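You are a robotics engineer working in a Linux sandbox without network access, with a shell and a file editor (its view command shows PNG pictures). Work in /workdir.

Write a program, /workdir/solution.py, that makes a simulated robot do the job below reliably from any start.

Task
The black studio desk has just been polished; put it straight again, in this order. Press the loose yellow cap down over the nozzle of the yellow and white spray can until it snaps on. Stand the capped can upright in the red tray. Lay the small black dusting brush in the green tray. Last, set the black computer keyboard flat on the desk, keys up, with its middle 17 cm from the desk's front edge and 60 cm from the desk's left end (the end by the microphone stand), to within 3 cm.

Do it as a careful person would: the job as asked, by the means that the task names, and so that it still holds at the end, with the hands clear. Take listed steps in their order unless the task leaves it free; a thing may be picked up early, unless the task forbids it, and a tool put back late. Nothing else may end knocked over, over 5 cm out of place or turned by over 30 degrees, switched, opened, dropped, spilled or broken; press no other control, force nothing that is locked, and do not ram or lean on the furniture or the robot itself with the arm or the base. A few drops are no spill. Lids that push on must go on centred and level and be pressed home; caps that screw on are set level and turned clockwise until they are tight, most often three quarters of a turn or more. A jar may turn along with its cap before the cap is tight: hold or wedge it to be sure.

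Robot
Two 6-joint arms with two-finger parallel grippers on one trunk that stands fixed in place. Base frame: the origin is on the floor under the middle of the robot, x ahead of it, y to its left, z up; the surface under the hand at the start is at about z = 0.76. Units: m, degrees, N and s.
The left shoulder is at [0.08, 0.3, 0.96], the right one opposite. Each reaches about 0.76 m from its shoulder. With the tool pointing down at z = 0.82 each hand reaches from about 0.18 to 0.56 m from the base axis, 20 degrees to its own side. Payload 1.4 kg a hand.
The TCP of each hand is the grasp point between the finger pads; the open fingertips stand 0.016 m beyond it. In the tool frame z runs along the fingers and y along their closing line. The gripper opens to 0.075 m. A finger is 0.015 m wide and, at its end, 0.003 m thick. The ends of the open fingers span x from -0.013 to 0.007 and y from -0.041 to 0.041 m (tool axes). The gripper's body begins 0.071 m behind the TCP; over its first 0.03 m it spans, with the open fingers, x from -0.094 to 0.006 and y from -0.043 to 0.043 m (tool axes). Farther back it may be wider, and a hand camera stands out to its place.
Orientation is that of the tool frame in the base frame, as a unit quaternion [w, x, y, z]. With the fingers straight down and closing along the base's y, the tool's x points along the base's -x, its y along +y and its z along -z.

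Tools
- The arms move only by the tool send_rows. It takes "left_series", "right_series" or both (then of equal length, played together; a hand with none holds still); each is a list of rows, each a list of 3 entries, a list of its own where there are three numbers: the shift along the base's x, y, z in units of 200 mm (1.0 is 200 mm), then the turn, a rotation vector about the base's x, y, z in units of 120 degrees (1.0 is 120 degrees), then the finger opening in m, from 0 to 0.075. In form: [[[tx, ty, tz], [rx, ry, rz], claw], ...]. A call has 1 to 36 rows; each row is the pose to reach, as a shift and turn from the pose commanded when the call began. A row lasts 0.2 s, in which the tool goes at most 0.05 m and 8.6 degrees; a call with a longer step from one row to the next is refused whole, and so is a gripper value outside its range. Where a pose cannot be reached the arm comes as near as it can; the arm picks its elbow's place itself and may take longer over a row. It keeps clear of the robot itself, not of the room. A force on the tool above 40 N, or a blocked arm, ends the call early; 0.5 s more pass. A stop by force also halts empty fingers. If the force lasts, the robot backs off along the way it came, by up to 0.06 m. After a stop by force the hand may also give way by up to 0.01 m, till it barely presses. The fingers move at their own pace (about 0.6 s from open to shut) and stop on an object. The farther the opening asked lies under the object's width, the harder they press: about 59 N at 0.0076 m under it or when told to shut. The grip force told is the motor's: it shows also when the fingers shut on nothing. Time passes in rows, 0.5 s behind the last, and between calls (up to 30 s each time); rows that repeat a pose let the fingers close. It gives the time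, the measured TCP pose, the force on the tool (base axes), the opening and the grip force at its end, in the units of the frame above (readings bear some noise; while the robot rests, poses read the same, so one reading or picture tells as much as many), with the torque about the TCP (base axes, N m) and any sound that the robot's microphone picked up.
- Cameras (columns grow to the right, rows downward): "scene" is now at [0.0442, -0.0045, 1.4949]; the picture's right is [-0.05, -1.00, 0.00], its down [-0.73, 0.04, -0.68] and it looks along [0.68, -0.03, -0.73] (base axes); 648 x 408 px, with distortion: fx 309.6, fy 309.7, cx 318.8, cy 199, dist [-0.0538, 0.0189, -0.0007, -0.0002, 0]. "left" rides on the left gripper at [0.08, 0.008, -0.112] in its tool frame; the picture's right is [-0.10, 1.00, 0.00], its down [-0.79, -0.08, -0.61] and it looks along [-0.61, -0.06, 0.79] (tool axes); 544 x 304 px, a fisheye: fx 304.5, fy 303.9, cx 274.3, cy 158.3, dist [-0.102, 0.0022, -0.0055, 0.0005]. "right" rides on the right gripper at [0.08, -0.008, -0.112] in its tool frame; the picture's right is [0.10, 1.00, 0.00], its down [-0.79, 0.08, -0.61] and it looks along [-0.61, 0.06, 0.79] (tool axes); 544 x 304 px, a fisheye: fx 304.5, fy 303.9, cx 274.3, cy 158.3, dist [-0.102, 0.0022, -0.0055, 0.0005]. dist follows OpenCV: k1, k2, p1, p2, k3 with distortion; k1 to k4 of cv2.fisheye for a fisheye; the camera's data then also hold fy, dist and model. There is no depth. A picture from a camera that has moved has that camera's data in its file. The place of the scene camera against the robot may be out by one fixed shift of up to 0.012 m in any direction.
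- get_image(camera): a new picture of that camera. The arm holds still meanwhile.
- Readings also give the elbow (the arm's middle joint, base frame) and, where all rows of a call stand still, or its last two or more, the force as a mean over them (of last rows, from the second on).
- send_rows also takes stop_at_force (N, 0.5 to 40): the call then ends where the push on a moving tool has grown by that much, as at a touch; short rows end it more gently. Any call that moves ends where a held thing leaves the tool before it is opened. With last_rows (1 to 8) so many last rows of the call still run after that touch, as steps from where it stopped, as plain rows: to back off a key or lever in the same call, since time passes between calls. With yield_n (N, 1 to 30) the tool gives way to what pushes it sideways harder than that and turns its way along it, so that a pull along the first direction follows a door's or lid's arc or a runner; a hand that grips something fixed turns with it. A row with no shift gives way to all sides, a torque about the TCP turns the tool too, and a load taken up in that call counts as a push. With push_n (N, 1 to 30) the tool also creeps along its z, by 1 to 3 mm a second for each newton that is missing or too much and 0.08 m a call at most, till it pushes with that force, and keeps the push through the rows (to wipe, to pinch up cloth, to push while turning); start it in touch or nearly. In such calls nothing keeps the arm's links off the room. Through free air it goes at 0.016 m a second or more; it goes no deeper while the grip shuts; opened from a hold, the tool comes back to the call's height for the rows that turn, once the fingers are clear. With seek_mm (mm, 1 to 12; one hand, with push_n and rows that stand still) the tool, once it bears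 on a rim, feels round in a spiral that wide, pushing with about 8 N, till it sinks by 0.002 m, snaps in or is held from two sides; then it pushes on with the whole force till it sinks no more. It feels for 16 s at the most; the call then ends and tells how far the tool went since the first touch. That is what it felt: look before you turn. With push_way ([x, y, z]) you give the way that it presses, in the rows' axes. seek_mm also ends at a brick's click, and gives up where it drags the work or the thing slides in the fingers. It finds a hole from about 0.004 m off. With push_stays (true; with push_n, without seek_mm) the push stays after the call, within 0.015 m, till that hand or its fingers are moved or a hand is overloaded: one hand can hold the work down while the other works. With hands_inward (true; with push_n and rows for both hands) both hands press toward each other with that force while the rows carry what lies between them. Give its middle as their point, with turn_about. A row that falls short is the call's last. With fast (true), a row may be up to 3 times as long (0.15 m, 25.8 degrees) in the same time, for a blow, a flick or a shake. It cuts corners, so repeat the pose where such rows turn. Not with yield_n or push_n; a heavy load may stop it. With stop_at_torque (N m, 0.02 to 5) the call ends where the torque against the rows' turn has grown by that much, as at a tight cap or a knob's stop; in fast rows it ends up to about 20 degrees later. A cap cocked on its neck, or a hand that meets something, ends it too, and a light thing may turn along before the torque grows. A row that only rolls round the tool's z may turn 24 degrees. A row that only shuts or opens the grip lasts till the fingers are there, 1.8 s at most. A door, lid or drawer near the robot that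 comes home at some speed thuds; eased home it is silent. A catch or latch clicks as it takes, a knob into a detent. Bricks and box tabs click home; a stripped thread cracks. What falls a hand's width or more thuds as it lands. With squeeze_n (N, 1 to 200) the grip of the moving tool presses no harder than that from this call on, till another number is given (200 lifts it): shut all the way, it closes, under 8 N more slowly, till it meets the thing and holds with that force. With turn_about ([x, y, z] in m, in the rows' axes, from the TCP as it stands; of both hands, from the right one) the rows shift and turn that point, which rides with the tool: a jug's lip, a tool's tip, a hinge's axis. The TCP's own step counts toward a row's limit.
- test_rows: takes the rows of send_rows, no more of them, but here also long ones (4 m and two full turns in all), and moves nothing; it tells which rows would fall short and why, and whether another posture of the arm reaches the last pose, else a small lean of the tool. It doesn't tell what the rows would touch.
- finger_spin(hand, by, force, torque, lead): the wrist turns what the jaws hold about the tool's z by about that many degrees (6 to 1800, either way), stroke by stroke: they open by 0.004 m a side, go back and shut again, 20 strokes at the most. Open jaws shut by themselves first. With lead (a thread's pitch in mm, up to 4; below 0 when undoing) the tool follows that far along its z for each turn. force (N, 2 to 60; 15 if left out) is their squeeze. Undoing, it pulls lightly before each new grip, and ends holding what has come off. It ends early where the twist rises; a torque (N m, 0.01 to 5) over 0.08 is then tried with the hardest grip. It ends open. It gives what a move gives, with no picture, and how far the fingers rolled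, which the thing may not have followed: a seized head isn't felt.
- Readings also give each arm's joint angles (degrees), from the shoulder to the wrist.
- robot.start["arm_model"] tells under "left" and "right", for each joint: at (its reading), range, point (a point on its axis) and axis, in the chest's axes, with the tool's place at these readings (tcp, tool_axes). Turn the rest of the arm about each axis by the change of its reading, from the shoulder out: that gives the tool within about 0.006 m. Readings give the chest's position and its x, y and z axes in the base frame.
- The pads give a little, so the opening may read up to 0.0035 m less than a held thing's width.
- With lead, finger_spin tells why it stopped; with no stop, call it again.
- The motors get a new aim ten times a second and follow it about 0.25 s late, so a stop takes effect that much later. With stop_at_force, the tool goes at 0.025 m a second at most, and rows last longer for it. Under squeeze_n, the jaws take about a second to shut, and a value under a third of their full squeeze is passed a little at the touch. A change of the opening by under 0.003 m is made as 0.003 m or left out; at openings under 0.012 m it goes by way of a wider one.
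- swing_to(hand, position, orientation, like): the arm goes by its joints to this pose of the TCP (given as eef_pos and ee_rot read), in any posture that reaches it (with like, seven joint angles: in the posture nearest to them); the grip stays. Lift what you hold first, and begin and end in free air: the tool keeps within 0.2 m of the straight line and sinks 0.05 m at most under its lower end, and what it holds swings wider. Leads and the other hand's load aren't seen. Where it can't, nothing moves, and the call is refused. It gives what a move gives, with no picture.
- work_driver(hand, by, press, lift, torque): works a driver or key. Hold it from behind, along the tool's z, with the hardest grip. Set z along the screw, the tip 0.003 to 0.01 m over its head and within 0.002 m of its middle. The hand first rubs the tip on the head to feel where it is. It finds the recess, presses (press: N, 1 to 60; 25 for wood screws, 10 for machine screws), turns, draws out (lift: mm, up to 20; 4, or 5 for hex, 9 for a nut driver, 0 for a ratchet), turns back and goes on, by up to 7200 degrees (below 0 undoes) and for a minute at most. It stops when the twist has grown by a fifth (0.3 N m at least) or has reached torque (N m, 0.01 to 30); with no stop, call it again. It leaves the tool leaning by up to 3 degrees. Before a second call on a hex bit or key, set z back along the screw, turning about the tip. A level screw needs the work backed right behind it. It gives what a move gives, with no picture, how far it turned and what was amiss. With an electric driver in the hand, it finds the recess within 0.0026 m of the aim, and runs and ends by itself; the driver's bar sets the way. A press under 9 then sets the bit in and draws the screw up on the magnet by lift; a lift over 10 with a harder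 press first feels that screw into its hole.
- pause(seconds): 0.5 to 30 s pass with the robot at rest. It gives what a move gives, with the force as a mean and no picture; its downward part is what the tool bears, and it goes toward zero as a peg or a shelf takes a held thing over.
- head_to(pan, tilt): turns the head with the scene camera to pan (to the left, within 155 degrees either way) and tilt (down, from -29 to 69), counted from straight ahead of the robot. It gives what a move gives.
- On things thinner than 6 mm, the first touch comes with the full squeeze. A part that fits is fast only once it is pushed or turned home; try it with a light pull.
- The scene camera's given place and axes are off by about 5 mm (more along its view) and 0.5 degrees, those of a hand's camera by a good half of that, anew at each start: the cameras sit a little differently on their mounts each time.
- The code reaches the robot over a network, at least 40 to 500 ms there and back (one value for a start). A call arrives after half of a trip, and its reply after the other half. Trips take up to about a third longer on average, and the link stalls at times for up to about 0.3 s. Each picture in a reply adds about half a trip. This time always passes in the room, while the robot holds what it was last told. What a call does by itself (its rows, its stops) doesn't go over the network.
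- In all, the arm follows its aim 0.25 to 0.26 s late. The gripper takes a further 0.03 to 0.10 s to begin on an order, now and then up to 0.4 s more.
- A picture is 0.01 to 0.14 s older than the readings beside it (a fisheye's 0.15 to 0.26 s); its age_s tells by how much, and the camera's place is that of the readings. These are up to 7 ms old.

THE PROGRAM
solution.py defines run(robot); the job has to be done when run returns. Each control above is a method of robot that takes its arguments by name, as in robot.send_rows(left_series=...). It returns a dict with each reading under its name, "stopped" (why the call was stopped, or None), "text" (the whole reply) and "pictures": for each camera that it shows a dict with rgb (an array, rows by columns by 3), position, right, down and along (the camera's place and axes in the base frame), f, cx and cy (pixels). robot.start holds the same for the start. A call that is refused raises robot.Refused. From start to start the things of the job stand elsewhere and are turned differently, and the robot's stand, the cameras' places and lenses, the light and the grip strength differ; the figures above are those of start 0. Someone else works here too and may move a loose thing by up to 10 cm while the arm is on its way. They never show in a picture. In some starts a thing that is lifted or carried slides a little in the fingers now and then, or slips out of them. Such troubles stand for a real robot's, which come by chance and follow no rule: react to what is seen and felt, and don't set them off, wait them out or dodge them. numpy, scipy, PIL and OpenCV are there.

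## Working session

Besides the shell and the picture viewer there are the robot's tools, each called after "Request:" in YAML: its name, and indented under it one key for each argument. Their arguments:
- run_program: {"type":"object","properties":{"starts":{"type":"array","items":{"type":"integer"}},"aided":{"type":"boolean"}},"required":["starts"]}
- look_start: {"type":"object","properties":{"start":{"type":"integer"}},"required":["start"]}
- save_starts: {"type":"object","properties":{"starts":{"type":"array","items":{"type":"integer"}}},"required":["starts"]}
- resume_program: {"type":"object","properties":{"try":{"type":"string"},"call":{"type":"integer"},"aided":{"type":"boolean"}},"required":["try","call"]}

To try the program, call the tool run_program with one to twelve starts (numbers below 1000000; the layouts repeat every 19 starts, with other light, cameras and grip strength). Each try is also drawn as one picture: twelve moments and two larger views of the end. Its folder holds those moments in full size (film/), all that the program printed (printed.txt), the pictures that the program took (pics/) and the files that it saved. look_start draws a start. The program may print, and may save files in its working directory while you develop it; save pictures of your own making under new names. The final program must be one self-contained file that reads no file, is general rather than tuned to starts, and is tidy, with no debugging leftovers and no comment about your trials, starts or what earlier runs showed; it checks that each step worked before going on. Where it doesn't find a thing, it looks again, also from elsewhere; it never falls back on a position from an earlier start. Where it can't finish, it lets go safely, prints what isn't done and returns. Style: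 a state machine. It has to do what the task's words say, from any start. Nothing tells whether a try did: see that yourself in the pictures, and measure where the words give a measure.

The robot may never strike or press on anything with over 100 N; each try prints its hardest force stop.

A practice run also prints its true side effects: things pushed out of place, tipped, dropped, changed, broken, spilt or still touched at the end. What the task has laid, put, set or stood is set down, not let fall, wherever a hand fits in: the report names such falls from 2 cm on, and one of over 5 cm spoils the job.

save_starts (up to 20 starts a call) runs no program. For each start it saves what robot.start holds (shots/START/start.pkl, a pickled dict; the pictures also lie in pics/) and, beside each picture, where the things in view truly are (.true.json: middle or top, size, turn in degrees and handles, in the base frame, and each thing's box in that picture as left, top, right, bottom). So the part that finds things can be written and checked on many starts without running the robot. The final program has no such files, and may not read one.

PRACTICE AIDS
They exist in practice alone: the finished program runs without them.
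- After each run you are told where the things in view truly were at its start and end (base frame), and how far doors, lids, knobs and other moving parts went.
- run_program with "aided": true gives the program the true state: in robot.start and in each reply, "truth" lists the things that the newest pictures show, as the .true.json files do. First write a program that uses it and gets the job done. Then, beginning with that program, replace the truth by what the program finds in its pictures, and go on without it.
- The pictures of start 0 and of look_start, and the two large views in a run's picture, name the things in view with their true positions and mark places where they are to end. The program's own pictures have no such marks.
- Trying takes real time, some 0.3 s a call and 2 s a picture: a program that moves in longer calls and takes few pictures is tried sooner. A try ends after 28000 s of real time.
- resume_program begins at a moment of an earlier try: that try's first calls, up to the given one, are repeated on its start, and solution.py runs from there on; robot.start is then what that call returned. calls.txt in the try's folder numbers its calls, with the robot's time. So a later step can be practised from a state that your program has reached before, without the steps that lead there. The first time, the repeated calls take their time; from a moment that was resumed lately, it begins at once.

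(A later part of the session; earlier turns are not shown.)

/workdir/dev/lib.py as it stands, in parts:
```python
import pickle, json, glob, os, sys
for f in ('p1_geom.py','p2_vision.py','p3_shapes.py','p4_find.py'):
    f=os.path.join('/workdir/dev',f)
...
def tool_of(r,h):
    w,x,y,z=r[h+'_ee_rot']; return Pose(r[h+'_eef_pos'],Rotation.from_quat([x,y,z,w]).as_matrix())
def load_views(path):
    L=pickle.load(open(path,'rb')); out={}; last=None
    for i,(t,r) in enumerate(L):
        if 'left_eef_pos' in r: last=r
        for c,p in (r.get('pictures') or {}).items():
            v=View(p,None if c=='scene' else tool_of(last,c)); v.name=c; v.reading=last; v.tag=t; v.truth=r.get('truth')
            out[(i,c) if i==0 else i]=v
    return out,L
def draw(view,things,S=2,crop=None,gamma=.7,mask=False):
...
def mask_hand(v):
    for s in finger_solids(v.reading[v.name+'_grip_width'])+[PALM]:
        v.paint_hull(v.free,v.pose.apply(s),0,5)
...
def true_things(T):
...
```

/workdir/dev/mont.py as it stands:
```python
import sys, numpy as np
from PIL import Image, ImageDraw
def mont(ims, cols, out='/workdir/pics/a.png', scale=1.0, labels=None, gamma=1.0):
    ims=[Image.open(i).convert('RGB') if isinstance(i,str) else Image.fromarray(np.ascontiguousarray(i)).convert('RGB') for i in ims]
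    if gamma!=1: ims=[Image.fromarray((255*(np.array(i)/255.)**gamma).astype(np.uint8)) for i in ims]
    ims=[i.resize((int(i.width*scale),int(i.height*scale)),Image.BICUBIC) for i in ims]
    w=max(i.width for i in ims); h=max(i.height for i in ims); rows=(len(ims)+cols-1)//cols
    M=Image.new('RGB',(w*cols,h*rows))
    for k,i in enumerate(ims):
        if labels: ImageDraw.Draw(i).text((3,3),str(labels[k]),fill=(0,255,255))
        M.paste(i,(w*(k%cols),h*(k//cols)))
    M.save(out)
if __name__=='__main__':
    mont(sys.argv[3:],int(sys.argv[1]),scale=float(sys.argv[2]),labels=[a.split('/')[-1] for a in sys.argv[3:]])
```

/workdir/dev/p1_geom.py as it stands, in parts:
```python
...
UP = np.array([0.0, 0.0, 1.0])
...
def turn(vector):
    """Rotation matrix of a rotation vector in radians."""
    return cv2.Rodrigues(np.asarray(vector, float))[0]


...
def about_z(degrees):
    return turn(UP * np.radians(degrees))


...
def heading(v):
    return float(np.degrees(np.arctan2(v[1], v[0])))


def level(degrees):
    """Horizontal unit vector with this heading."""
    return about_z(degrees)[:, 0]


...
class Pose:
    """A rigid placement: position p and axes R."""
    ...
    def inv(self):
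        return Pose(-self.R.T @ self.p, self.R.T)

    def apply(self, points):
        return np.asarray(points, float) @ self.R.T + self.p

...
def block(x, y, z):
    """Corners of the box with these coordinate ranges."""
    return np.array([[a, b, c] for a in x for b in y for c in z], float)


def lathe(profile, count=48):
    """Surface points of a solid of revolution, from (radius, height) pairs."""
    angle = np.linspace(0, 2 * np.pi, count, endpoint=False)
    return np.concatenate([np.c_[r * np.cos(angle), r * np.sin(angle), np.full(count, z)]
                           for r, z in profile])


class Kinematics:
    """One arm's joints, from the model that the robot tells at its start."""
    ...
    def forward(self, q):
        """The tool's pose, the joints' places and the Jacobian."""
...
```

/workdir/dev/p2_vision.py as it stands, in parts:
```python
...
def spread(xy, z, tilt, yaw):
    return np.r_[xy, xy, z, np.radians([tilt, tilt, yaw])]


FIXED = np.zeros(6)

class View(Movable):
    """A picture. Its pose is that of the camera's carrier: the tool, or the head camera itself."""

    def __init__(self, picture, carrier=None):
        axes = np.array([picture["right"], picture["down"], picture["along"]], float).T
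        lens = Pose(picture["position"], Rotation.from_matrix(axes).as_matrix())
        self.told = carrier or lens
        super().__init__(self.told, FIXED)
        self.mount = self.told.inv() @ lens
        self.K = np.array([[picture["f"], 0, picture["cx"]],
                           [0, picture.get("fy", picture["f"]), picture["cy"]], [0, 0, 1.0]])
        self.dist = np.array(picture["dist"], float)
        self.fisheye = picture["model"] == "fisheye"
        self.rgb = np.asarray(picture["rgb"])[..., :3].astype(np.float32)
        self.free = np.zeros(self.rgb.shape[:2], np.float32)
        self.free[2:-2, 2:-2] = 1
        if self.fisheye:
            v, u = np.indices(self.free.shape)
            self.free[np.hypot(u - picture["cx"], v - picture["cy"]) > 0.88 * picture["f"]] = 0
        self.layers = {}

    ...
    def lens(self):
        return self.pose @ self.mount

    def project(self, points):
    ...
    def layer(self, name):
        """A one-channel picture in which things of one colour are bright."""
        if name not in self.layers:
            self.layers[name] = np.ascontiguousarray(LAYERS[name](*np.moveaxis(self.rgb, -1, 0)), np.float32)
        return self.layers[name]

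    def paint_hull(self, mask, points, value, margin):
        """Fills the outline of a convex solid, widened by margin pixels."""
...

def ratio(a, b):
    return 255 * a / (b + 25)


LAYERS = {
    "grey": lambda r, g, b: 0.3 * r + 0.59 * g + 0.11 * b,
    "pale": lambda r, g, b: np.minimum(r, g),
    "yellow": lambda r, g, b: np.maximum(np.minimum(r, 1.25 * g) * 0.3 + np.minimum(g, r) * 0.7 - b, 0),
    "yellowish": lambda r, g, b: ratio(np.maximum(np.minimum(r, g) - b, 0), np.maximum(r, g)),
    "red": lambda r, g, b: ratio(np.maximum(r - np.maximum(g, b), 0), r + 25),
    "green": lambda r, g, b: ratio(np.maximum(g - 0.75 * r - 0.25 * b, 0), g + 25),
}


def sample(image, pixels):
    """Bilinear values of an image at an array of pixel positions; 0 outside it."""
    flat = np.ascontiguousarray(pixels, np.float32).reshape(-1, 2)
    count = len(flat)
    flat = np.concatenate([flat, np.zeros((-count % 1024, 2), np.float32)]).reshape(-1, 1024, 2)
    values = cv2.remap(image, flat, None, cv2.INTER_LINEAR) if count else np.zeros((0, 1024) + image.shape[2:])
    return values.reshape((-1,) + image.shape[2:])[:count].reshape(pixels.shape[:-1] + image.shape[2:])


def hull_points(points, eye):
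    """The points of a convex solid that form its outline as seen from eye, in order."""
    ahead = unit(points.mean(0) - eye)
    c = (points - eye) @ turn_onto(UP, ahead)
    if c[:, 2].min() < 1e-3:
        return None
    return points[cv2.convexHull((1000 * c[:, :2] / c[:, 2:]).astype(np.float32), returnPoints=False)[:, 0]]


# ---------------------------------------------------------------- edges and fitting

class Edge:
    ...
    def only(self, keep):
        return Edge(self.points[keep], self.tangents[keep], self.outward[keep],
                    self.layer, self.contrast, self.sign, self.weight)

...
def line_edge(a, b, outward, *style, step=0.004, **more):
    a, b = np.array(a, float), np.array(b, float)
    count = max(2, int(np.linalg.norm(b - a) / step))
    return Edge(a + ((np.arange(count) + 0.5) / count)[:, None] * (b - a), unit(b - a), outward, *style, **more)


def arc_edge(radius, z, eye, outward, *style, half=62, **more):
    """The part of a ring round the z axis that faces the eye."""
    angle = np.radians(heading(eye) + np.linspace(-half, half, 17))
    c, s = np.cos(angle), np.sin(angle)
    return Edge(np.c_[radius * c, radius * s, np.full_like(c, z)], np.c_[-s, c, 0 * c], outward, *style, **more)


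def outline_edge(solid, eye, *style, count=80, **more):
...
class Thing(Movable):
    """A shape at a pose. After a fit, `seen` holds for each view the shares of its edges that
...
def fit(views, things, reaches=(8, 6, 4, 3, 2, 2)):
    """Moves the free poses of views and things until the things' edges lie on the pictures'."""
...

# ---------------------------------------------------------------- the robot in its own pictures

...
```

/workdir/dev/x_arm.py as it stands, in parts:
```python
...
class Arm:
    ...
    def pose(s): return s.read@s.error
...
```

View /workdir/pics/a.png

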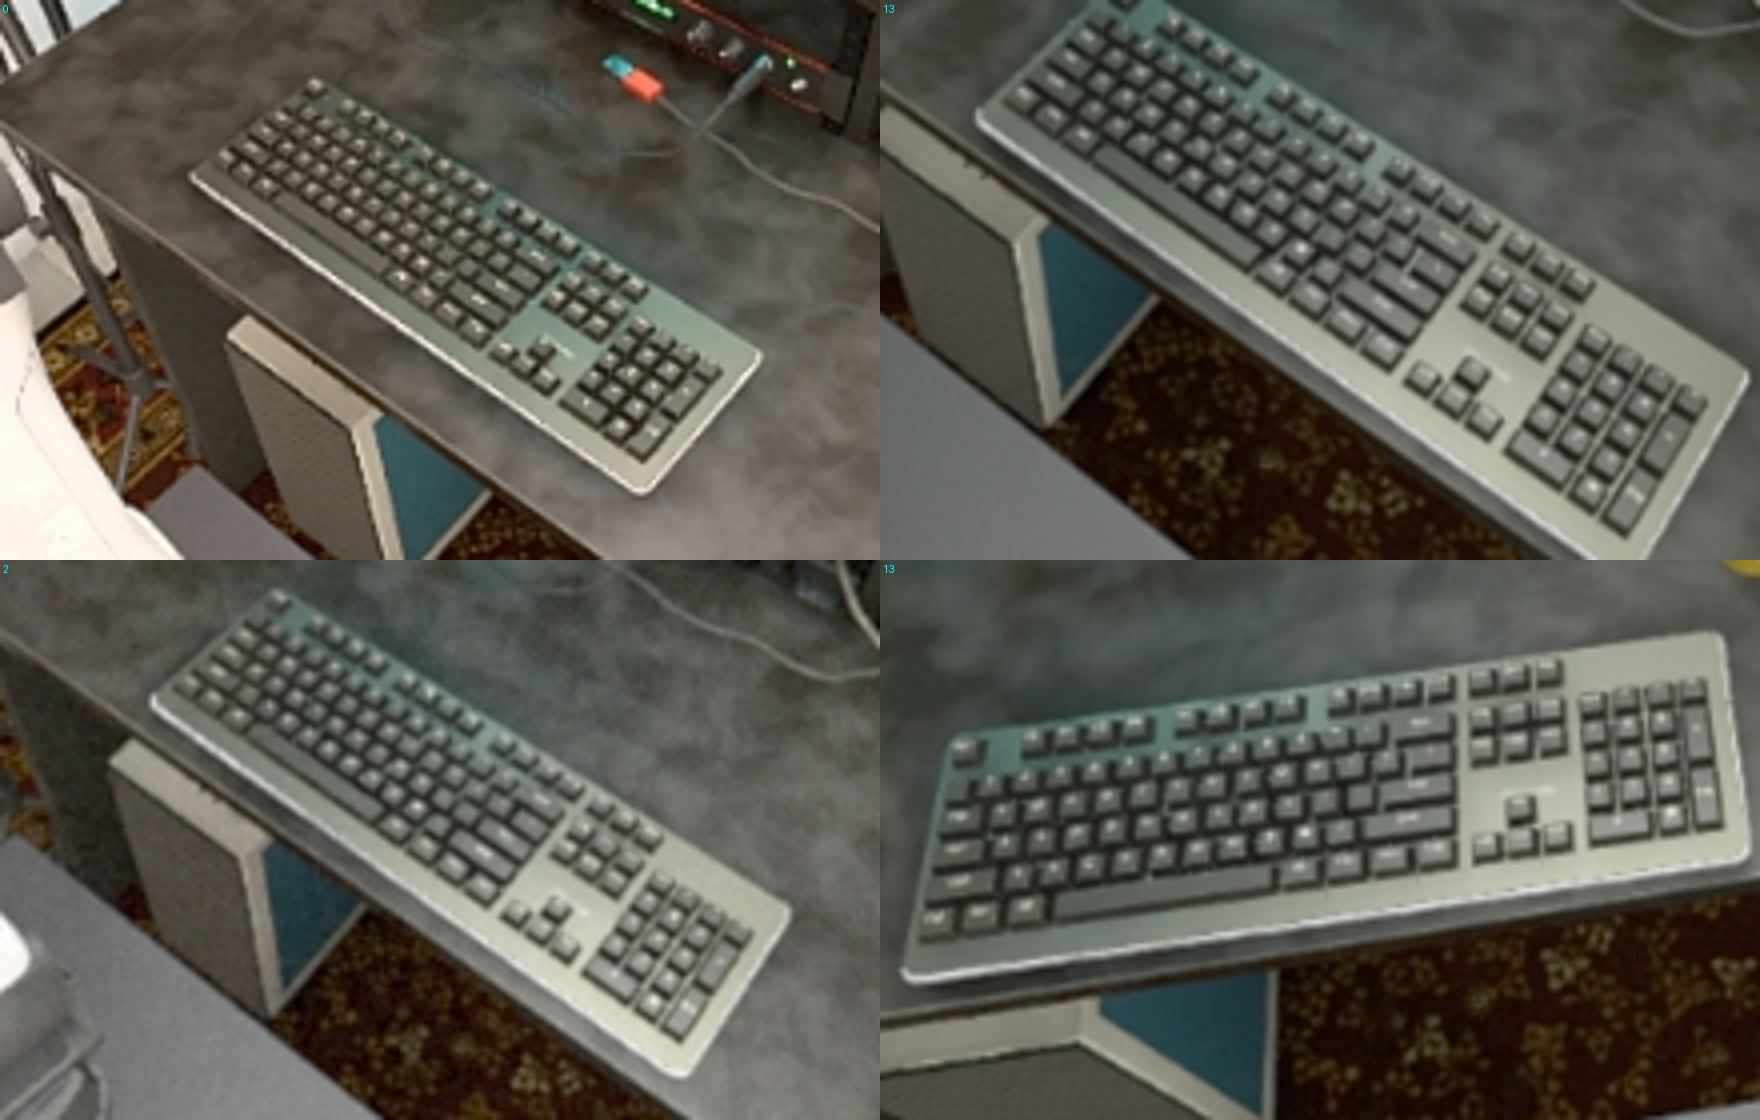

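```bash
cd /workdir/dev; python - <<'E'
s=open('p2_vision.py').read()
old=s[s.index('def ratio(a, b)'):s.index('def sample(image')]
new='''def ratio(a, b):
    return 255 * a / (b + 25)


def shade(r, g, b):
    """Brightness on a scale on which equal contrasts are equal steps."""
    return 60 * np.log(0.3 * r + 0.59 * g + 0.11 * b + 8)


def colourful(r, g, b):
    most = np.maximum(np.maximum(r, g), b)
    return ratio(most - np.minimum(np.minimum(r, g), b), most)


def busy(r, g, b):
    picture = shade(r, g, b)
    return cv2.GaussianBlur(np.abs(picture - cv2.GaussianBlur(picture, (0, 0), 1.5)), (0, 0), 2)


LAYERS = {
    "shade": shade,
    "colourful": colourful,
    "busy": busy,
    "plain": lambda r, g, b: shade(r, g, b) - 1.5 * np.maximum(colourful(r, g, b) - 60, 0),
    "pale": lambda r, g, b: np.minimum(r, g),
    "yellow": lambda r, g, b: np.maximum(np.minimum(r, 1.25 * g) * 0.3 + np.minimum(g, r) * 0.7 - b, 0),
    "yellowish": lambda r, g, b: ratio(np.maximum(np.minimum(r, g) - b, 0), np.maximum(r, g)),
    "red": lambda r, g, b: ratio(np.maximum(r - np.maximum(g, b), 0), r + 25),
    "green": lambda r, g, b: ratio(np.maximum(g - 0.75 * r - 0.25 * b, 0), g + 25),
}


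'''
s=s.replace(old,new)
s=s[:s.index('# ---------------------------------------------------------------- the robot in its own')].rstrip()+'\n'
old=s[s.index('class View(Movable)'):s.index("        self.K = ")]
new='''def lens_pose(picture):
    axes = np.array([picture["right"], picture["down"], picture["along"]], float).T
    return Pose(picture["position"], Rotation.from_matrix(axes).as_matrix())


class View(Movable):
    """A picture. Its pose is that of the camera's carrier, on which the lens sits at `mount`;
    `told` is where the robot reads that carrier, and `free` is where the picture is of use."""

    def __init__(self, picture, mount=Pose()):
        self.mount = mount
        self.told = lens_pose(picture) @ mount.inv()
        super().__init__(self.told, FIXED)
'''
s=s.replace(old,new)
open('p2_vision.py','w').write(s)
s=open('lib.py').read()
s=s.replace("v=View(p,None if c=='scene' else tool_of(last,c));","v=View(p,Pose() if c=='scene' else tool_of(L[0][1],c).inv()@lens_pose(L[0][1]['pictures'][c]));")
open('lib.py','w').write(s)
E
cat > p3_shapes.py <<'E'


# ---------------------------------------------------------------- the things' shapes

def lattice(x, y, z):
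    return block(np.atleast_1d(x), np.atleast_1d(y), np.atleast_1d(z))


class Mark:
    """Places on a thing where a layer reads `full` when the thing is there and `none` when it
    is not; with `across`, the layer's fall over that vector at each place."""

    def __init__(self, layer, none, full, points, across=None):
        self.layer, self.none, self.full = layer, none, full
        self.points = points if across is None else points - np.array(across) / 2
        self.against = None if across is None else points + np.array(across) / 2


class Shape:
    """A convex solid whose origin is the middle of its underside. `marks` serve to search for
    it, in steps of `step` m and `yaw_step` degrees; a round shape's marks face the eye along x."""
    opaque, is_round = True, False
    step, yaw_step, sure = 0.003, 6.0, 0.6
    marks = ()

    def __init__(self, solid):
        self.solid = solid
        self.middle = (solid.min(0) + solid.max(0)) / 2

    def hides(self, other):
        return self.opaque

    def covers(self, other):
        return False


def sides(x, y, z):
    """Points on the four sides of a rectangle, as (points, outward direction) pairs."""
    along = lambda half: np.linspace(-0.8, 0.8, int(np.clip(half / 0.005, 3, 10))) * half
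    return ([(lattice(s * x, along(y), z), np.array([s, 0.0, 0.0])) for s in (-1, 1)]
            + [(lattice(along(x), s * y, z), np.array([0.0, s, 0.0])) for s in (-1, 1)])


def rectangle_edges(x, y, z, corner, *style, **more):
    edges = []
    for s in (-1, 1):
        edges.append(line_edge((s * x, corner - y, z), (s * x, y - corner, z), (s, 0, 0), *style, **more))
        edges.append(line_edge((corner - x, s * y, z), (x - corner, s * y, z), (0, s, 0), *style, **more))
    return edges


class Cap(Shape):
    is_round = True
    radius, top_radius, height, corner = 0.0279, 0.0275, 0.0517, 0.0036

    def __init__(self):
        arc = np.radians([0, 30, 60, 90])
        rounding = np.c_[self.top_radius - self.corner * (1 - np.cos(arc)),
                         self.height - self.corner * (1 - np.sin(arc))]
        super().__init__(lathe([(self.radius, 0.0), *rounding]))
        r, h = self.radius, self.height
        rim = np.array([[0, r, h / 2], [0, -r, h / 2], [0, r, h / 4], [0, -r, h / 4], [r, 0, 0], [-r, 0, h]])
        self.marks = [Mark("yellowish", 45, 85, lathe([(0.017, h / 2)], 8)),
                      Mark("yellowish", 10, 50, rim, 0.5 * rim * [1, 1, 0])]

    def edges(self, eye):
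        outline = outline_edge(self.solid, eye, "yellow", 12)
        if eye[2] - self.height < 0.55 * np.hypot(*eye[:2]):  # at a grazing view the top shines white
            outline = outline.only(outline.points[:, 2] < self.height - self.corner - 0.002)
        return [outline]

    def covers(self, other):
        return isinstance(other, Can)


class Can(Shape):
    is_round = True
    radius, foot, band, shoulder, seat, height = 0.0278, 0.0024, 0.1543, 0.1609, 0.1645, 0.195

    def __init__(self):
        self.body = lathe([(self.radius, self.foot), (self.radius, self.shoulder)])
        super().__init__(np.vstack([self.body, lathe([(0.023, 0.172), (0.016, 0.184), (0.008, self.height)])]))
        flanks = lattice(0, (-self.radius, self.radius), (0.08, 0.11, 0.14))
        front = np.array([self.radius * level(a) for a in (-35, 0, 35)])
        self.marks = [Mark("pale", 0, 30, flanks, 0.6 * flanks * [0, 1, 0]),
                      Mark("pale", 85, 125, np.vstack([front + 0.11 * UP, front + 0.14 * UP])),
                      Mark("yellowish", 5, 35, front + 0.1485 * UP, -0.018 * UP)]

    def edges(self, eye):
        outline = outline_edge(self.body, eye, "pale", 10, count=120)
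        return [outline.only(outline.points[:, 2] < self.shoulder - 0.002),
                arc_edge(self.radius, self.band, eye, -UP, "yellowish", 15),
                arc_edge(self.radius, self.shoulder, eye, UP, "yellowish", 15)]


class Tray(Shape):
    """Its x runs along its length; length and width are the inner ones."""
    opaque = False
    step, yaw_step = 0.004, 10.0
    wall, height, floor = 0.0045, 0.0256, 0.003

    def __init__(self, length, width, colour):
        self.length, self.width, self.colour = length, width, colour
        x, y = length / 2 + self.wall, width / 2 + self.wall
        super().__init__(block((-x, x), (-y, y), (0, self.height)))
        inside = lattice(np.linspace(-0.8, 0.8, 4) * x, np.linspace(-0.75, 0.75, 3) * y, 0.012)
        rim = sides(x + 0.002, y + 0.002, 0.012)
        self.marks = [Mark(colour, 25, 55, inside),
                      Mark(colour, 10, 45, np.vstack([p for p, _ in rim]),
                           np.vstack([0.028 * out + 0 * p for p, out in rim]))]

    def edges(self, eye):
        return [outline_edge(self.solid, eye, self.colour, 10)]


class Brush(Shape):
    """Its x runs along its length; its even back is lighter than its flanks and its shadow."""
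    step, yaw_step, sure = 0.002, 4.0, 0.6
    length, width, height = 0.1, 0.028, 0.034

    def __init__(self):
        x, y = self.length / 2, self.width / 2
        super().__init__(block((-x, x), (-y, y), (0, self.height)))
        back = lattice(np.linspace(-0.035, 0.035, 5), 0, self.height)
        self.marks = [Mark("plain", -3, 9, points, 0.008 * out) for points, out in sides(x, y, self.height)]
        self.marks += [Mark("colourful", 85, 60, back), Mark("shade", 305, 285, back)]

    def edges(self, eye):
        return rectangle_edges(self.length / 2, self.width / 2, self.height, 0.004, "plain", 3, step=0.003)


class Keyboard(Shape):
    """Its y runs along its length; `plate` is the height of its body, `height` that of its keys."""
    step, yaw_step, sure = 0.004, 2.0, 0.55
    depth, length, plate, height = 0.142, 0.442, 0.016, 0.029

    def __init__(self):
        x, y = self.depth / 2, self.length / 2
        super().__init__(block((-x, x), (-y, y), (0, self.height)))
        keys = lattice((-0.04, 0, 0.04), np.linspace(-0.195, 0.195, 9), self.plate)
        beside = lattice((-0.03, 0.03), (-y - 0.025, y + 0.025), self.plate)
        rim = sides(x, y, self.plate)
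        self.marks = [Mark("busy", 2, 4.5, keys), Mark("busy", 4.5, 2.5, beside),
                      Mark("shade", 0, 14, np.vstack([p for p, _ in rim]),
                           np.vstack([0.012 * out + 0 * p for p, out in rim]))]

    def edges(self, eye):
        return rectangle_edges(self.depth / 2, self.length / 2, self.plate, 0.01, "shade", 4, step=0.008)


class Desk(Shape):
    """Its origin is the top's front left corner: the top lies toward +x and -y."""
    opaque = False
    step, yaw_step, sure = 0.003, 0.5, 0.55

    def __init__(self):
        super().__init__(block((0, 0.4), (-1.3, 0), (-0.02, 0)))
        end = lattice(np.linspace(0.02, 0.2, 10), 0, 0)
        self.marks = [Mark("shade", 0, 15, lattice(0, np.linspace(-1.2, -0.1, 30), 0), (-0.008, 0, 0)),
                      Mark("shade", 0, -25, end, (0, 0.016, 0)),
                      Mark("shade", 305, 280, lattice((0.05, 0.1, 0.15, 0.2), (-0.02, -0.04, -0.07, -0.1), 0))]

    def edges(self, eye):
        return [line_edge((0, -1.3, 0), (0, -0.05, 0), (-1, 0, 0), "shade", 6, step=0.015),
                line_edge((0.01, 0, 0), (0.22, 0, 0), (0, -1, 0), "shade", 12, step=0.008)]
E
cat > p4_find.py <<'E'


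# ---------------------------------------------------------------- searching a picture

class Match:
    """How like a shape the picture is at a pose (0 to 1), and what share of it is in sight."""

    def __init__(self, pose, likeness, in_sight):
        self.pose, self.likeness, self.in_sight = pose, likeness, in_sight


def search(view, shape, mask, middle, reach, yaws):
    """The best match among upright poses within reach (along x and y) of the middle."""
    step = shape.step
    nx, ny = np.ceil(np.broadcast_to(reach, 2) / step).astype(int)
    rim = int(max(np.hypot(*mark.points[:, :2].T).max() for mark in shape.marks) / step) + 10
    ground = np.stack(np.meshgrid(np.arange(-nx - rim, nx + rim + 1), np.arange(-ny - rim, ny + rim + 1), [0],
                                  indexing="ij"), -1)[:, :, 0] * step + middle
    plans = {}

    def read(layer, point):
        """The layer, and whether it is in sight, where this point lies at each of the poses."""
        key = (layer, round(point[2], 4))
        if key not in plans:
            pixels = view.project(ground + point[2] * UP)
            plans[key] = sample(view.layer(layer), pixels), (sample(mask, pixels) > 0.99).astype(np.float32)
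        i, j = np.round(point[:2] / step).astype(int) + rim
        return [plan[i - nx:i + nx + 1, j - ny:j + ny + 1] for plan in plans[key]]

    best = (-1.0, None)
    for yaw in [heading(view.lens.p - middle)] if shape.is_round else yaws:
        axes, likeness, in_sight = about_z(yaw), 1.0, 0.0
        for mark in shape.marks:
            total = seen = 0.0
            for k, point in enumerate(mark.points @ axes.T):
                value, clear = read(mark.layer, point)
                if mark.against is not None:
                    other, also = read(mark.layer, axes @ mark.against[k])
                    value, clear = value - other, clear * also
                total = total + clear * np.clip((value - mark.none) / (mark.full - mark.none), 0, 1)
                seen = seen + clear
            doubt = 0.25 * (len(mark.points) - seen)
            likeness = likeness * ((total + 0.5 * doubt) / (seen + doubt) + 0.01)
            in_sight = in_sight + seen / len(mark.points) / len(shape.marks)
        likeness = likeness ** (1 / len(shape.marks))
        merit = cv2.GaussianBlur(likeness * np.minimum(1, 0.5 + in_sight), (0, 0), 0.6)
        i, j = np.unravel_index(merit.argmax(), merit.shape)
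        if merit[i, j] > best[0]:
            best = (merit[i, j], Match(Pose(ground[i + rim, j + rim], axes), likeness[i, j], in_sight[i, j]))
    return best[1]
E
cat > t18.py <<'E'
from lib import *
import time
SH=dict(can=Can(),cap=Cap(),red=Tray(.092,.072,'red'),green=Tray(.112,.072,'green'),keyboard=Keyboard(),brush=Brush())
ims=[]
for s in (0,1,2,3,4,5,6,7,10,13,16,17):
    V,L=load_views(f'../runs/007_start{s}/log.pkl')
    v=V[6]; T=true_things(v.truth); th={}; row=[]
    for n,sh in SH.items():
        t0=time.time()
        m=v.free.copy()
        for o in th.values():
            if o.shape.opaque: v.paint_hull(m,o.pose.apply(o.shape.solid),0,1)
        mid,reach=([.42,.3,.76],(.2,.3)) if n=='keyboard' else ([.44,-.15,.76],(.22,.36))
        r=search(v,sh,m,np.array(mid),reach,np.arange(-90,90,sh.yaw_step) if n!='keyboard' else np.arange(-30,30,2))
        th[n]=Thing(sh,r.pose,spread(.02,0,0,0 if sh.is_round else 10))
        m2=m.copy(); v.paint_hull(m2,r.pose.apply(sh.solid),0,3)
        r2=search(v,sh,m2,np.array(mid),reach,np.arange(-90,90,sh.yaw_step) if n!='keyboard' else np.arange(-30,30,2))
        e=(r.pose.p-T[n].p)[:2]*1000 if n in T else np.zeros(2)
        row.append(f"{n} {r.likeness:.2f}/{r.in_sight:.1f} ({r2.likeness:.2f}/{r2.in_sight:.1f}) {e.round()}"+(f" {time.time()-t0:.1f}s" if s==0 else ''))
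    print(s,*row)
    fit([v],list(th.values()),(4,3,2,2))
    ims.append(draw(v,list(th.values()),2,(0,130,480,320)))
mont(ims,2)
E
python t18.py
```

```text
Traceback (most recent call last):
  File "/workdir/dev/t18.py", line 14, in <module>
    r=search(v,sh,m,np.array(mid),reach,np.arange(-90,90,sh.yaw_step) if n!='keyboard' else np.arange(-30,30,2))
  File "/workdir/dev/p4_find.py", line 46, in search
    merit = cv2.GaussianBlur(likeness * np.minimum(1, 0.5 + in_sight), (0, 0), 0.6)
cv2.error: OpenCV(4.12.0) /io/opencv/modules/imgproc/src/smooth.dispatch.cpp:618: error: (-215:Assertion failed) !_src.empty() in function 'GaussianBlur'
```

```bash
cd /workdir/dev; sed -i 's/plan\[i - nx:i + nx + 1, j - ny:j + ny + 1\]/plan[i:i + 2 * nx + 1, j:j + 2 * ny + 1]/' p4_find.py; python t18.py
```

```text
0 can 1.01/1.0 (0.66/1.0) [ 13. -11.] 0.1s cap 1.01/1.0 (0.53/0.2) [0. 0.] 0.1s red 1.01/1.0 (0.78/1.0) [ 14. -17.] 0.2s green 1.01/1.0 (0.51/0.0) [ 12. -16.] 0.2s keyboard 0.96/1.0 (0.72/0.6) [  6. -16.] 0.5s brush 0.96/1.0 (0.98/1.0) [ 207. -165.] 1.4s
1 can 1.00/1.0 (0.67/1.0) [4. 4.] cap 1.00/0.9 (0.46/1.0) [0. 0.] red 0.99/0.9 (0.78/1.0) [ 6. -9.] green 1.01/1.0 (0.51/0.0) [ 4. -4.] keyboard 0.96/1.0 (0.70/0.5) [-5.  9.] brush 0.94/1.0 (0.92/1.0) [ 274. -101.]
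2 can 1.01/1.0 (0.66/0.9) [25. -7.] cap 1.01/1.0 (0.48/1.0) [0. 0.] red 0.94/0.6 (0.81/1.0) [46. -9.] green 1.01/1.0 (0.51/0.0) [ 32. -16.] keyboard 0.97/1.0 (0.71/0.6) [20. -5.] brush 1.01/1.0 (0.96/1.0) [21. -9.]
3 can 1.01/1.0 (0.73/0.5) [10.  5.] cap 1.00/0.9 (0.45/1.0) [0. 0.] red 1.01/1.0 (0.71/1.0) [12.  1.] green 1.01/1.0 (0.51/0.0) [10.  2.] keyboard 0.95/1.0 (0.73/0.6) [ 5. 11.] brush 0.99/1.0 (0.94/0.9) [4. 6.]
4 can 0.97/1.0 (0.65/1.0) [-1. 10.] cap 1.01/1.0 (0.40/1.0) [0. 0.] red 1.01/1.0 (0.61/1.0) [-0.  7.] green 1.01/1.0 (0.51/0.0) [-2. 12.] keyboard 0.99/1.0 (0.64/1.0) [-5. 14.] brush 0.96/1.0 (0.94/1.0) [ 1. 10.]
5 can 1.01/1.0 (0.72/1.0) [14.  6.] cap 0.99/1.0 (0.37/1.0) [0. 0.] red 1.01/1.0 (0.63/1.0) [16.  5.] green 1.01/1.0 (0.51/0.0) [14.  2.] keyboard 0.96/1.0 (0.62/1.0) [ 6. 13.] brush 1.00/1.0 (0.95/1.0) [8. 4.]
6 can 1.01/1.0 (0.63/1.0) [ 0. -6.] cap 1.01/1.0 (0.61/0.1) [0. 0.] red 1.01/1.0 (0.59/1.0) [  4. -11.] green 1.01/1.0 (0.51/0.0) [ 2. -7.] keyboard 0.97/1.0 (0.64/1.0) [ 1. -2.] brush 0.99/1.0 (0.95/1.0) [ 0. -3.]
7 can 0.97/1.0 (0.59/1.0) [12. -6.] cap 1.01/1.0 (0.44/1.0) [ 8. -8.] red 1.01/1.0 (0.73/1.0) [ 20. -13.] green 1.01/1.0 (0.51/0.0) [ 14. -16.] keyboard 0.97/1.0 (0.70/1.0) [ 2. -7.] brush 0.94/1.0 (0.94/1.0) [ 5. -8.]
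10 can 1.00/1.0 (0.77/1.0) [4. 1.] cap 1.01/1.0 (0.57/1.0) [0. 0.] red 0.88/0.4 (0.76/1.0) [18. -3.] green 1.01/1.0 (0.51/0.0) [ 4. -7.] keyboard 0.97/0.9 (0.69/0.5) [-3.  4.] brush 1.00/1.0 (0.95/1.0) [-2. -2.]
13 can 1.01/1.0 (0.66/1.0) [ 22. -11.] cap 1.01/1.0 (0.50/1.0) [0. 0.] red 1.01/1.0 (0.74/1.0) [ 30. -21.] green 1.01/1.0 (0.51/0.0) [ 24. -16.] keyboard 0.99/1.0 (0.74/0.5) [ 17. -12.] brush 0.95/1.0 (0.95/1.0) [ 300. -216.]
16 can 1.01/1.0 (0.83/1.0) [ 8. -4.] cap 1.01/1.0 (0.44/1.0) [0. 0.] red 1.01/1.0 (0.63/1.0) [ 8. -9.] green 1.01/1.0 (0.51/0.0) [  6. -12.] keyboard 0.94/0.9 (0.67/0.5) [4. 2.] brush 1.00/1.0 (0.95/1.0) [ 2. -6.]
17 can 1.01/1.0 (0.55/0.9) [13.  7.] cap 1.01/1.0 (0.52/1.0) [0. 0.] red 1.01/1.0 (0.74/1.0) [16.  5.] green 1.01/1.0 (0.51/0.0) [14.  2.] keyboard 0.99/1.0 (0.72/0.5) [9. 9.] brush 0.98/1.0 (0.93/1.0) [9. 6.]
```

```bash
cd /workdir/dev; cat > p5_body.py <<'E'


# ---------------------------------------------------------------- the robot's own shape

FINGER = [(0.016, -0.013, 0.003), (-0.012, -0.026, 0.008), (-0.031, -0.046, 0.012),
          (-0.050, -0.094, 0.016), (-0.071, -0.094, 0.017)]  # sections: z, least x, thickness
PALM = block((-0.094, 0.006), (-0.045, 0.045), (-0.101, -0.071))
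WRIST = block((-0.075, -0.013), (-0.031, 0.031), (-0.21, -0.101))
WRIST_MOTOR = block((-0.135, -0.075), (-0.031, 0.031), (-0.21, -0.145))
BRACKET = block((-0.013, 0.07), (-0.014, 0.014), (-0.136, -0.118))
HAND_CAMERA = block((0.062, 0.104), (-0.028, 0.028), (-0.14, -0.098))


def finger_solids(opening):
    sections = [block((x, 0.007), (opening / 2, opening / 2 + thick), (z,)) for z, x, thick in FINGER]
    return [np.vstack(pair) * [1, side, 1] for side in (-1, 1) for pair in zip(sections, sections[1:])]


def hand_solids(opening):
    return finger_solids(opening) + [PALM, WRIST, WRIST_MOTOR, BRACKET, HAND_CAMERA]


def link_solids(joints):
    """Boxes round an arm's links, from the places of its joints."""
    cube = block(*[(-0.042, 0.042)] * 3)
    return [np.vstack([a + cube, b + cube]) for a, b in zip(joints[:4], joints[1:5])]
E
sed -i "s/'p4_find.py')/'p4_find.py','p5_body.py','p6_room.py')/" lib.py
cat > t19.py <<'E'
from lib import *
def outline(im,v,solids,S,c):
    for s in solids:
        ring=hull_points(s,v.lens.p)
        if ring is None: continue
        ring=np.concatenate(np.linspace(ring,np.roll(ring,-1,0),6,axis=1))
        cv2.polylines(im,[((v.project(ring)+.5)*S).astype(np.int32)],True,c,1)
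V,L=load_views(f'../runs/007_start0/log.pkl'); st=L[0][1]
K={s:Kinematics(st['arm_model'][s],np.array(st['chest position'])) for s in('left','right')}
ims=[]
for k in (15,22):
    v=V[k]; T=tool_of(v.reading,'right')
    im=draw(v,[],2,gamma=.55)
    outline(im,v,[v.pose.apply(s) for s in finger_solids(v.reading['left_grip_width'])+[PALM]],2,(255,255,0))
    v.pose=Pose(v.pose.p,turn(v.lens.R@np.radians([1.2,-.6,0]))@v.pose.R)
    outline(im,v,[T.apply(s) for s in hand_solids(v.reading['right_grip_width'])],2,(255,0,0))
    ims.append(im)
for k in (18,6):
    v=V[k]; im=draw(v,[],1.68,gamma=.6)
    for s in K:
        outline(im,v,[tool_of(v.reading,s).apply(x) for x in hand_solids(v.reading[s+'_grip_width'])],1.68,(255,0,0))
        outline(im,v,link_solids(K[s].forward(np.array(v.reading[s+'_joint angles'])[K[s].keep])[1]),1.68,(0,255,0))
    ims.append(im)
mont(ims,2,scale=.85)
E
python t19.py
```

```text
(no output)
```

View /workdir/pics/a.png

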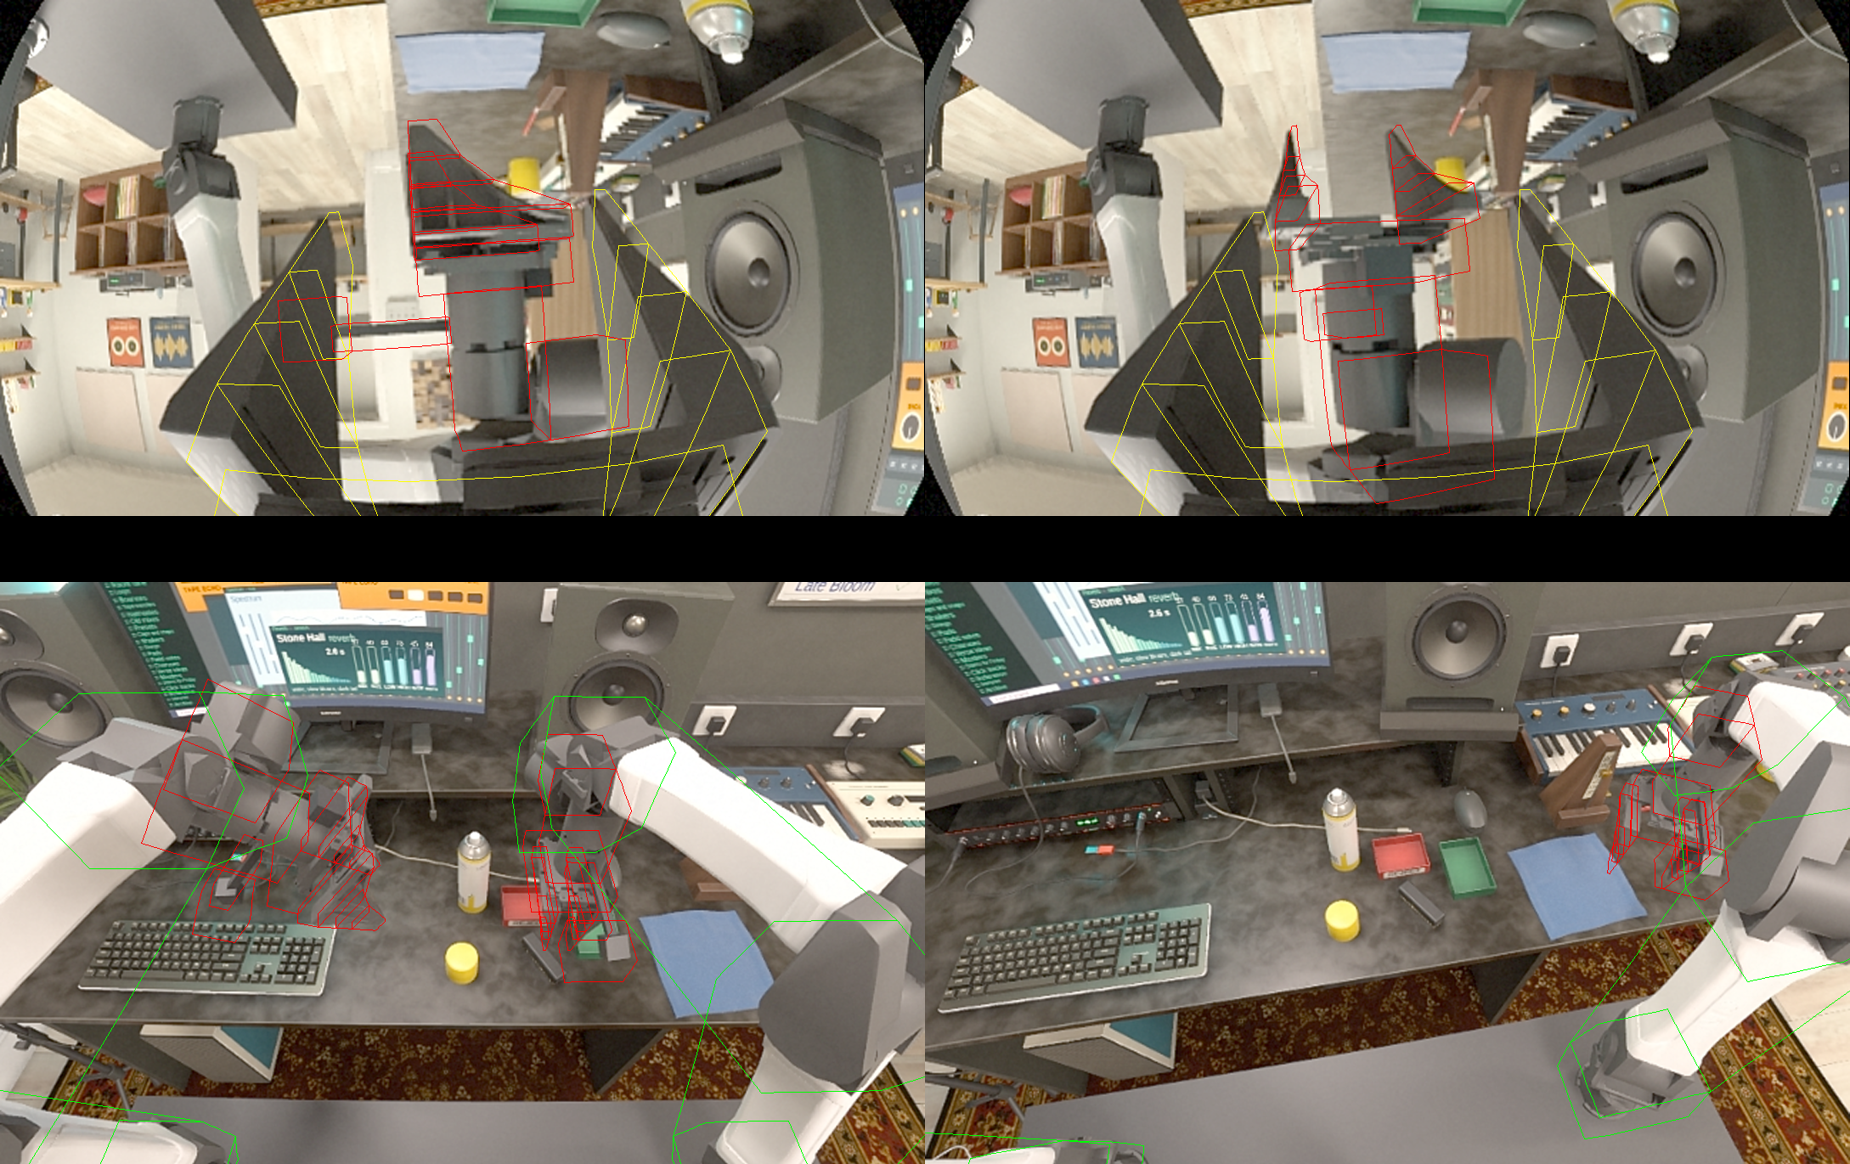

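```bash
cd /workdir/dev; python - <<'E'
s=open('p5_body.py').read()
s=s.replace('''(-0.031, -0.046, 0.012),
          (-0.050, -0.094, 0.016), (-0.071, -0.094, 0.017)]''','''(-0.031, -0.046, 0.014),
          (-0.050, -0.094, 0.023), (-0.071, -0.094, 0.025)]''')
s=s.replace("PALM = block((-0.094, 0.006), (-0.045, 0.045), (-0.101, -0.071))","PALM = block((-0.094, 0.009), (-0.045, 0.045), (-0.101, -0.061))")
s=s.replace("HAND_CAMERA = block((0.062, 0.104), (-0.028, 0.028), (-0.14, -0.098))","HAND_CAMERA = block((0.066, 0.102), (-0.024, 0.024), (-0.138, -0.1))")
s=s[:s.index('def link_solids')]+'''def link_solids(joints):
    """Hulls round an arm's links, from the places of its joints."""
    ball = lathe([(0.035, -0.055), (0.065, 0.0), (0.035, 0.055)], 8)
    lifted = [0.6 * joints[2] + 0.4 * joints[3] + 0.045 * UP + ball]
    return ([np.vstack([a + ball, b + ball]) for a, b in zip(joints[:2], joints[1:3])]
            + [np.vstack([joints[2] + ball, joints[3] + 0.75 * ball] + lifted),
               np.vstack([joints[3] + 0.7 * ball, joints[4] + 0.7 * ball])])
'''
open('p5_body.py','w').write(s)
s=open('p2_vision.py').read()
s=s.replace('''LAYERS = {
''','''def rough(r, g, b):
    picture = cv2.GaussianBlur(shade(r, g, b), (0, 0), 0.8)
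    return np.hypot(*np.gradient(picture))


LAYERS = {
''').replace('''    "busy": busy,
''','''    "busy": busy,
    "rough": rough,
''')
open('p2_vision.py','w').write(s)
s=open('p3_shapes.py').read()
s=s.replace('''        back = lattice(np.linspace(-0.035, 0.035, 5), 0, self.height)
''','''        back = lattice(np.linspace(-0.038, 0.038, 7), (-0.002, 0.002), self.height)
''').replace('''[Mark("colourful", 85, 60, back), Mark("shade", 305, 285, back)]''','''[Mark("colourful", 85, 60, back[::3]), Mark("shade", 305, 285, back[::3]),
                       Mark("rough", 2.5, 1.2, back)]''')
s=s.replace('''class Tray(Shape):''','''class CappedCan(Shape):
    is_round = True
    radius, height = Can.radius, Can.seat + Cap.height

    def __init__(self):
        can, cap = Can(), Cap()
        self.body = can.body
        self.top = np.vstack([lathe([(can.radius, can.band)]), cap.solid + can.seat * UP])
        super().__init__(np.vstack([self.body, self.top]))
        self.marks = can.marks + [Mark("yellowish", 45, 85, lathe([(0.017, can.seat + 0.024)], 8))]

    def edges(self, eye):
        body = outline_edge(self.body, eye, "pale", 10, count=120)
        return [body.only(body.points[:, 2] < Can.band), yellow_outline(self.top, eye)]


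class Tray(Shape):''')
s=s.replace('''        outline = outline_edge(self.solid, eye, "yellow", 12)
        if eye[2] - self.height < 0.55 * np.hypot(*eye[:2]):  # at a grazing view the top shines white
            outline = outline.only(outline.points[:, 2] < self.height - self.corner - 0.002)
        return [outline]
''','''        return [yellow_outline(self.solid, eye)]
''')
s=s.replace('''class Cap(Shape):''','''def yellow_outline(solid, eye):
    """The cap's outline, less its top where that is seen so flatly that it shines white."""
    outline, top = outline_edge(solid, eye, "yellow", 12), solid[:, 2].max()
    grazing = eye[2] - top < 0.55 * np.hypot(*eye[:2])
    return outline.only(outline.points[:, 2] < top - 0.006) if grazing else outline


class Cap(Shape):''')
open('p3_shapes.py','w').write(s)
E
cat >> lib.py <<'E'
def mask_robot(v,L):
    st=L[0][1]
    if v.name!='scene': return mask_hand(v)
    for s in ('left','right'):
        K=Kinematics(st['arm_model'][s],np.array(st['chest position']))
        for x in [tool_of(v.reading,s).apply(x) for x in hand_solids(v.reading[s+'_grip_width'])]+link_solids(K.forward(np.array(v.reading[s+'_joint angles'])[K.keep])[1]):
            v.paint_hull(v.free,x,0,3)
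E
cat > t18.py <<'E'
from lib import *
import time
SH=dict(can=Can(),cap=Cap(),red=Tray(.092,.072,'red'),green=Tray(.112,.072,'green'),keyboard=Keyboard(),brush=Brush())
ims=[]
for s in (0,1,2,3,4,5,6,7,10,13,16,17):
    V,L=load_views(f'../runs/007_start{s}/log.pkl')
    v=V[6]; T=true_things(v.truth); th={}; row=[]; mask_robot(v,L); mask_robot(V[8],L)
    t0=time.time()
    r=search(V[8],Desk(),V[8].free,np.array([.32,.85,.76]),(.16,.2),np.arange(-4,4.1,.5))
    row.append(f"desk {r.likeness:.2f}/{r.in_sight:.1f} {((r.pose.p-T['corner'].p)[:2]*1000).round()} {r.pose.yaw:.1f} {time.time()-t0:.1f}s"); D=r.pose
    for n,sh in SH.items():
        t0=time.time()
        m=v.free.copy()
        for o in th.values():
            if o.shape.opaque: v.paint_hull(m,o.pose.apply(o.shape.solid),0,1)
        mid,reach=([.15,-.55,0],(.15,.3)) if n=='keyboard' else ([.16,-1.02,0],(.17,.32))
        mid=D.apply(mid)
        r=search(v,sh,m,np.array(mid),reach,np.arange(-90,90,sh.yaw_step) if n!='keyboard' else np.arange(-30,30,2))
        th[n]=Thing(sh,r.pose,spread(.02,0,0,0 if sh.is_round else 10))
        m2=m.copy(); v.paint_hull(m2,r.pose.apply(sh.solid),0,3)
        r2=search(v,sh,m2,np.array(mid),reach,np.arange(-90,90,sh.yaw_step) if n!='keyboard' else np.arange(-30,30,2))
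        e=(r.pose.p-T[n].p)[:2]*1000 if n in T else np.zeros(2)
        row.append(f"{n} {r.likeness:.2f}/{r.in_sight:.1f} ({r2.likeness:.2f}/{r2.in_sight:.1f})"+(f" {e.round()} {r2.pose.p[:2].round(2)}" if n=='brush' else ''))
    print(s,*row)
    fit([v],list(th.values()),(4,3,2,2))
    ims.append(draw(v,list(th.values()),2,(0,130,480,320)))
mont(ims[:6],2)
E
python t18.py
```

```text
0 desk 0.98/0.9 [11. -1.] 0.0 0.4s can 1.01/1.0 (0.62/1.0) cap 1.01/1.0 (0.51/0.0) red 1.01/1.0 (0.51/0.0) green 1.01/1.0 (0.51/0.0) keyboard 0.98/1.0 (0.67/0.5) brush 0.98/1.0 (0.85/1.0) [  8. -13.] [ 0.62 -0.32]
1 desk 0.92/0.9 [-10.   5.] 0.5 0.3s can 0.99/1.0 (0.65/1.0) cap 1.00/0.9 (0.46/0.2) red 0.99/0.9 (0.29/0.8) green 1.01/1.0 (0.51/0.0) keyboard 0.95/1.0 (0.70/0.6) brush 0.88/1.0 (0.82/1.0) [-3. -1.] [ 0.61 -0.39]
2 desk 0.91/1.0 [26. 14.] -0.5 0.3s can 1.01/1.0 (0.60/0.9) cap 1.01/1.0 (0.61/0.2) red 0.94/0.6 (0.37/0.8) green 1.01/1.0 (0.51/0.0) keyboard 0.97/1.0 (0.74/0.6) brush 1.00/1.0 (0.83/1.0) [ 22. -10.] [ 0.36 -0.28]
3 desk 0.99/1.0 [-0.  9.] 0.0 0.4s can 1.01/1.0 (0.73/0.5) cap 1.00/0.9 (0.60/0.1) red 1.01/1.0 (0.28/1.0) green 1.01/1.0 (0.51/0.0) keyboard 0.91/1.0 (0.63/0.6) brush 0.93/1.0 (0.83/1.0) [6. 5.] [ 0.66 -0.35]
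4 desk 0.97/0.7 [-8.  5.] 0.0 0.3s can 1.01/1.0 (0.53/1.0) cap 1.01/1.0 (0.53/0.1) red 1.01/1.0 (0.53/1.0) green 1.01/1.0 (0.51/0.0) keyboard 1.00/1.0 (0.58/0.8) brush 0.97/1.0 (0.89/1.0) [-1. 11.] [ 0.37 -0.14]
5 desk 0.96/0.7 [ 1. 21.] 0.0 0.4s can 1.01/1.0 (0.68/1.0) cap 0.99/1.0 (0.37/0.8) red 1.01/1.0 (0.50/1.0) green 1.01/1.0 (0.51/0.0) keyboard 0.96/1.0 (0.58/1.0) brush 1.01/1.0 (0.88/1.0) [9. 5.] [ 0.57 -0.35]
6 desk 0.94/0.8 [ 4. -9.] -0.5 0.3s can 1.00/1.0 (0.57/1.0) cap 1.01/1.0 (0.61/0.1) red 1.01/1.0 (0.45/1.0) green 1.01/1.0 (0.51/0.0) keyboard 0.98/1.0 (0.63/0.6) brush 1.00/1.0 (0.88/1.0) [-1. -3.] [ 0.55 -0.35]
7 desk 0.99/1.0 [9. 2.] 0.0 0.4s can 0.95/1.0 (0.54/0.9) cap 1.01/1.0 (0.57/0.2) red 1.01/1.0 (0.28/0.9) green 1.01/1.0 (0.51/0.0) keyboard 0.93/1.0 (0.67/1.0) brush 0.96/1.0 (0.86/1.0) [ 4. -8.] [ 0.39 -0.29]
10 desk 0.89/0.9 [-7.  6.] -0.5 0.4s can 1.01/1.0 (0.71/1.0) cap 1.01/1.0 (0.66/0.2) red 0.88/0.4 (0.85/0.4) green 1.01/1.0 (0.51/0.0) keyboard 0.95/0.9 (0.72/0.5) brush 0.99/1.0 (0.87/1.0) [-2. -3.] [ 0.61 -0.35]
13 desk 0.94/0.9 [20.  2.] 0.0 0.4s can 1.01/1.0 (0.60/1.0) cap 1.01/1.0 (0.54/0.2) red 1.01/1.0 (0.28/0.8) green 1.01/1.0 (0.51/0.0) keyboard 1.00/1.0 (0.77/0.5) brush 0.95/1.0 (0.87/1.0) [ 20. -10.] [ 0.63 -0.41]
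16 desk 0.93/0.7 [13. 10.] -1.0 0.4s can 1.01/1.0 (0.78/1.0) cap 1.01/1.0 (0.52/0.1) red 1.01/1.0 (0.50/1.0) green 1.01/1.0 (0.51/0.0) keyboard 0.94/0.9 (0.64/0.5) brush 1.00/1.0 (0.86/1.0) [ 1. -7.] [ 0.29 -0.19]
17 desk 0.97/1.0 [ 9. 12.] -0.5 0.4s can 1.01/1.0 (0.55/0.9) cap 1.01/1.0 (0.44/0.2) red 1.01/1.0 (0.33/1.0) green 1.01/1.0 (0.51/0.0) keyboard 0.99/1.0 (0.64/0.8) brush 0.94/1.0 (0.87/1.0) [11.  5.] [ 0.67 -0.35]
```

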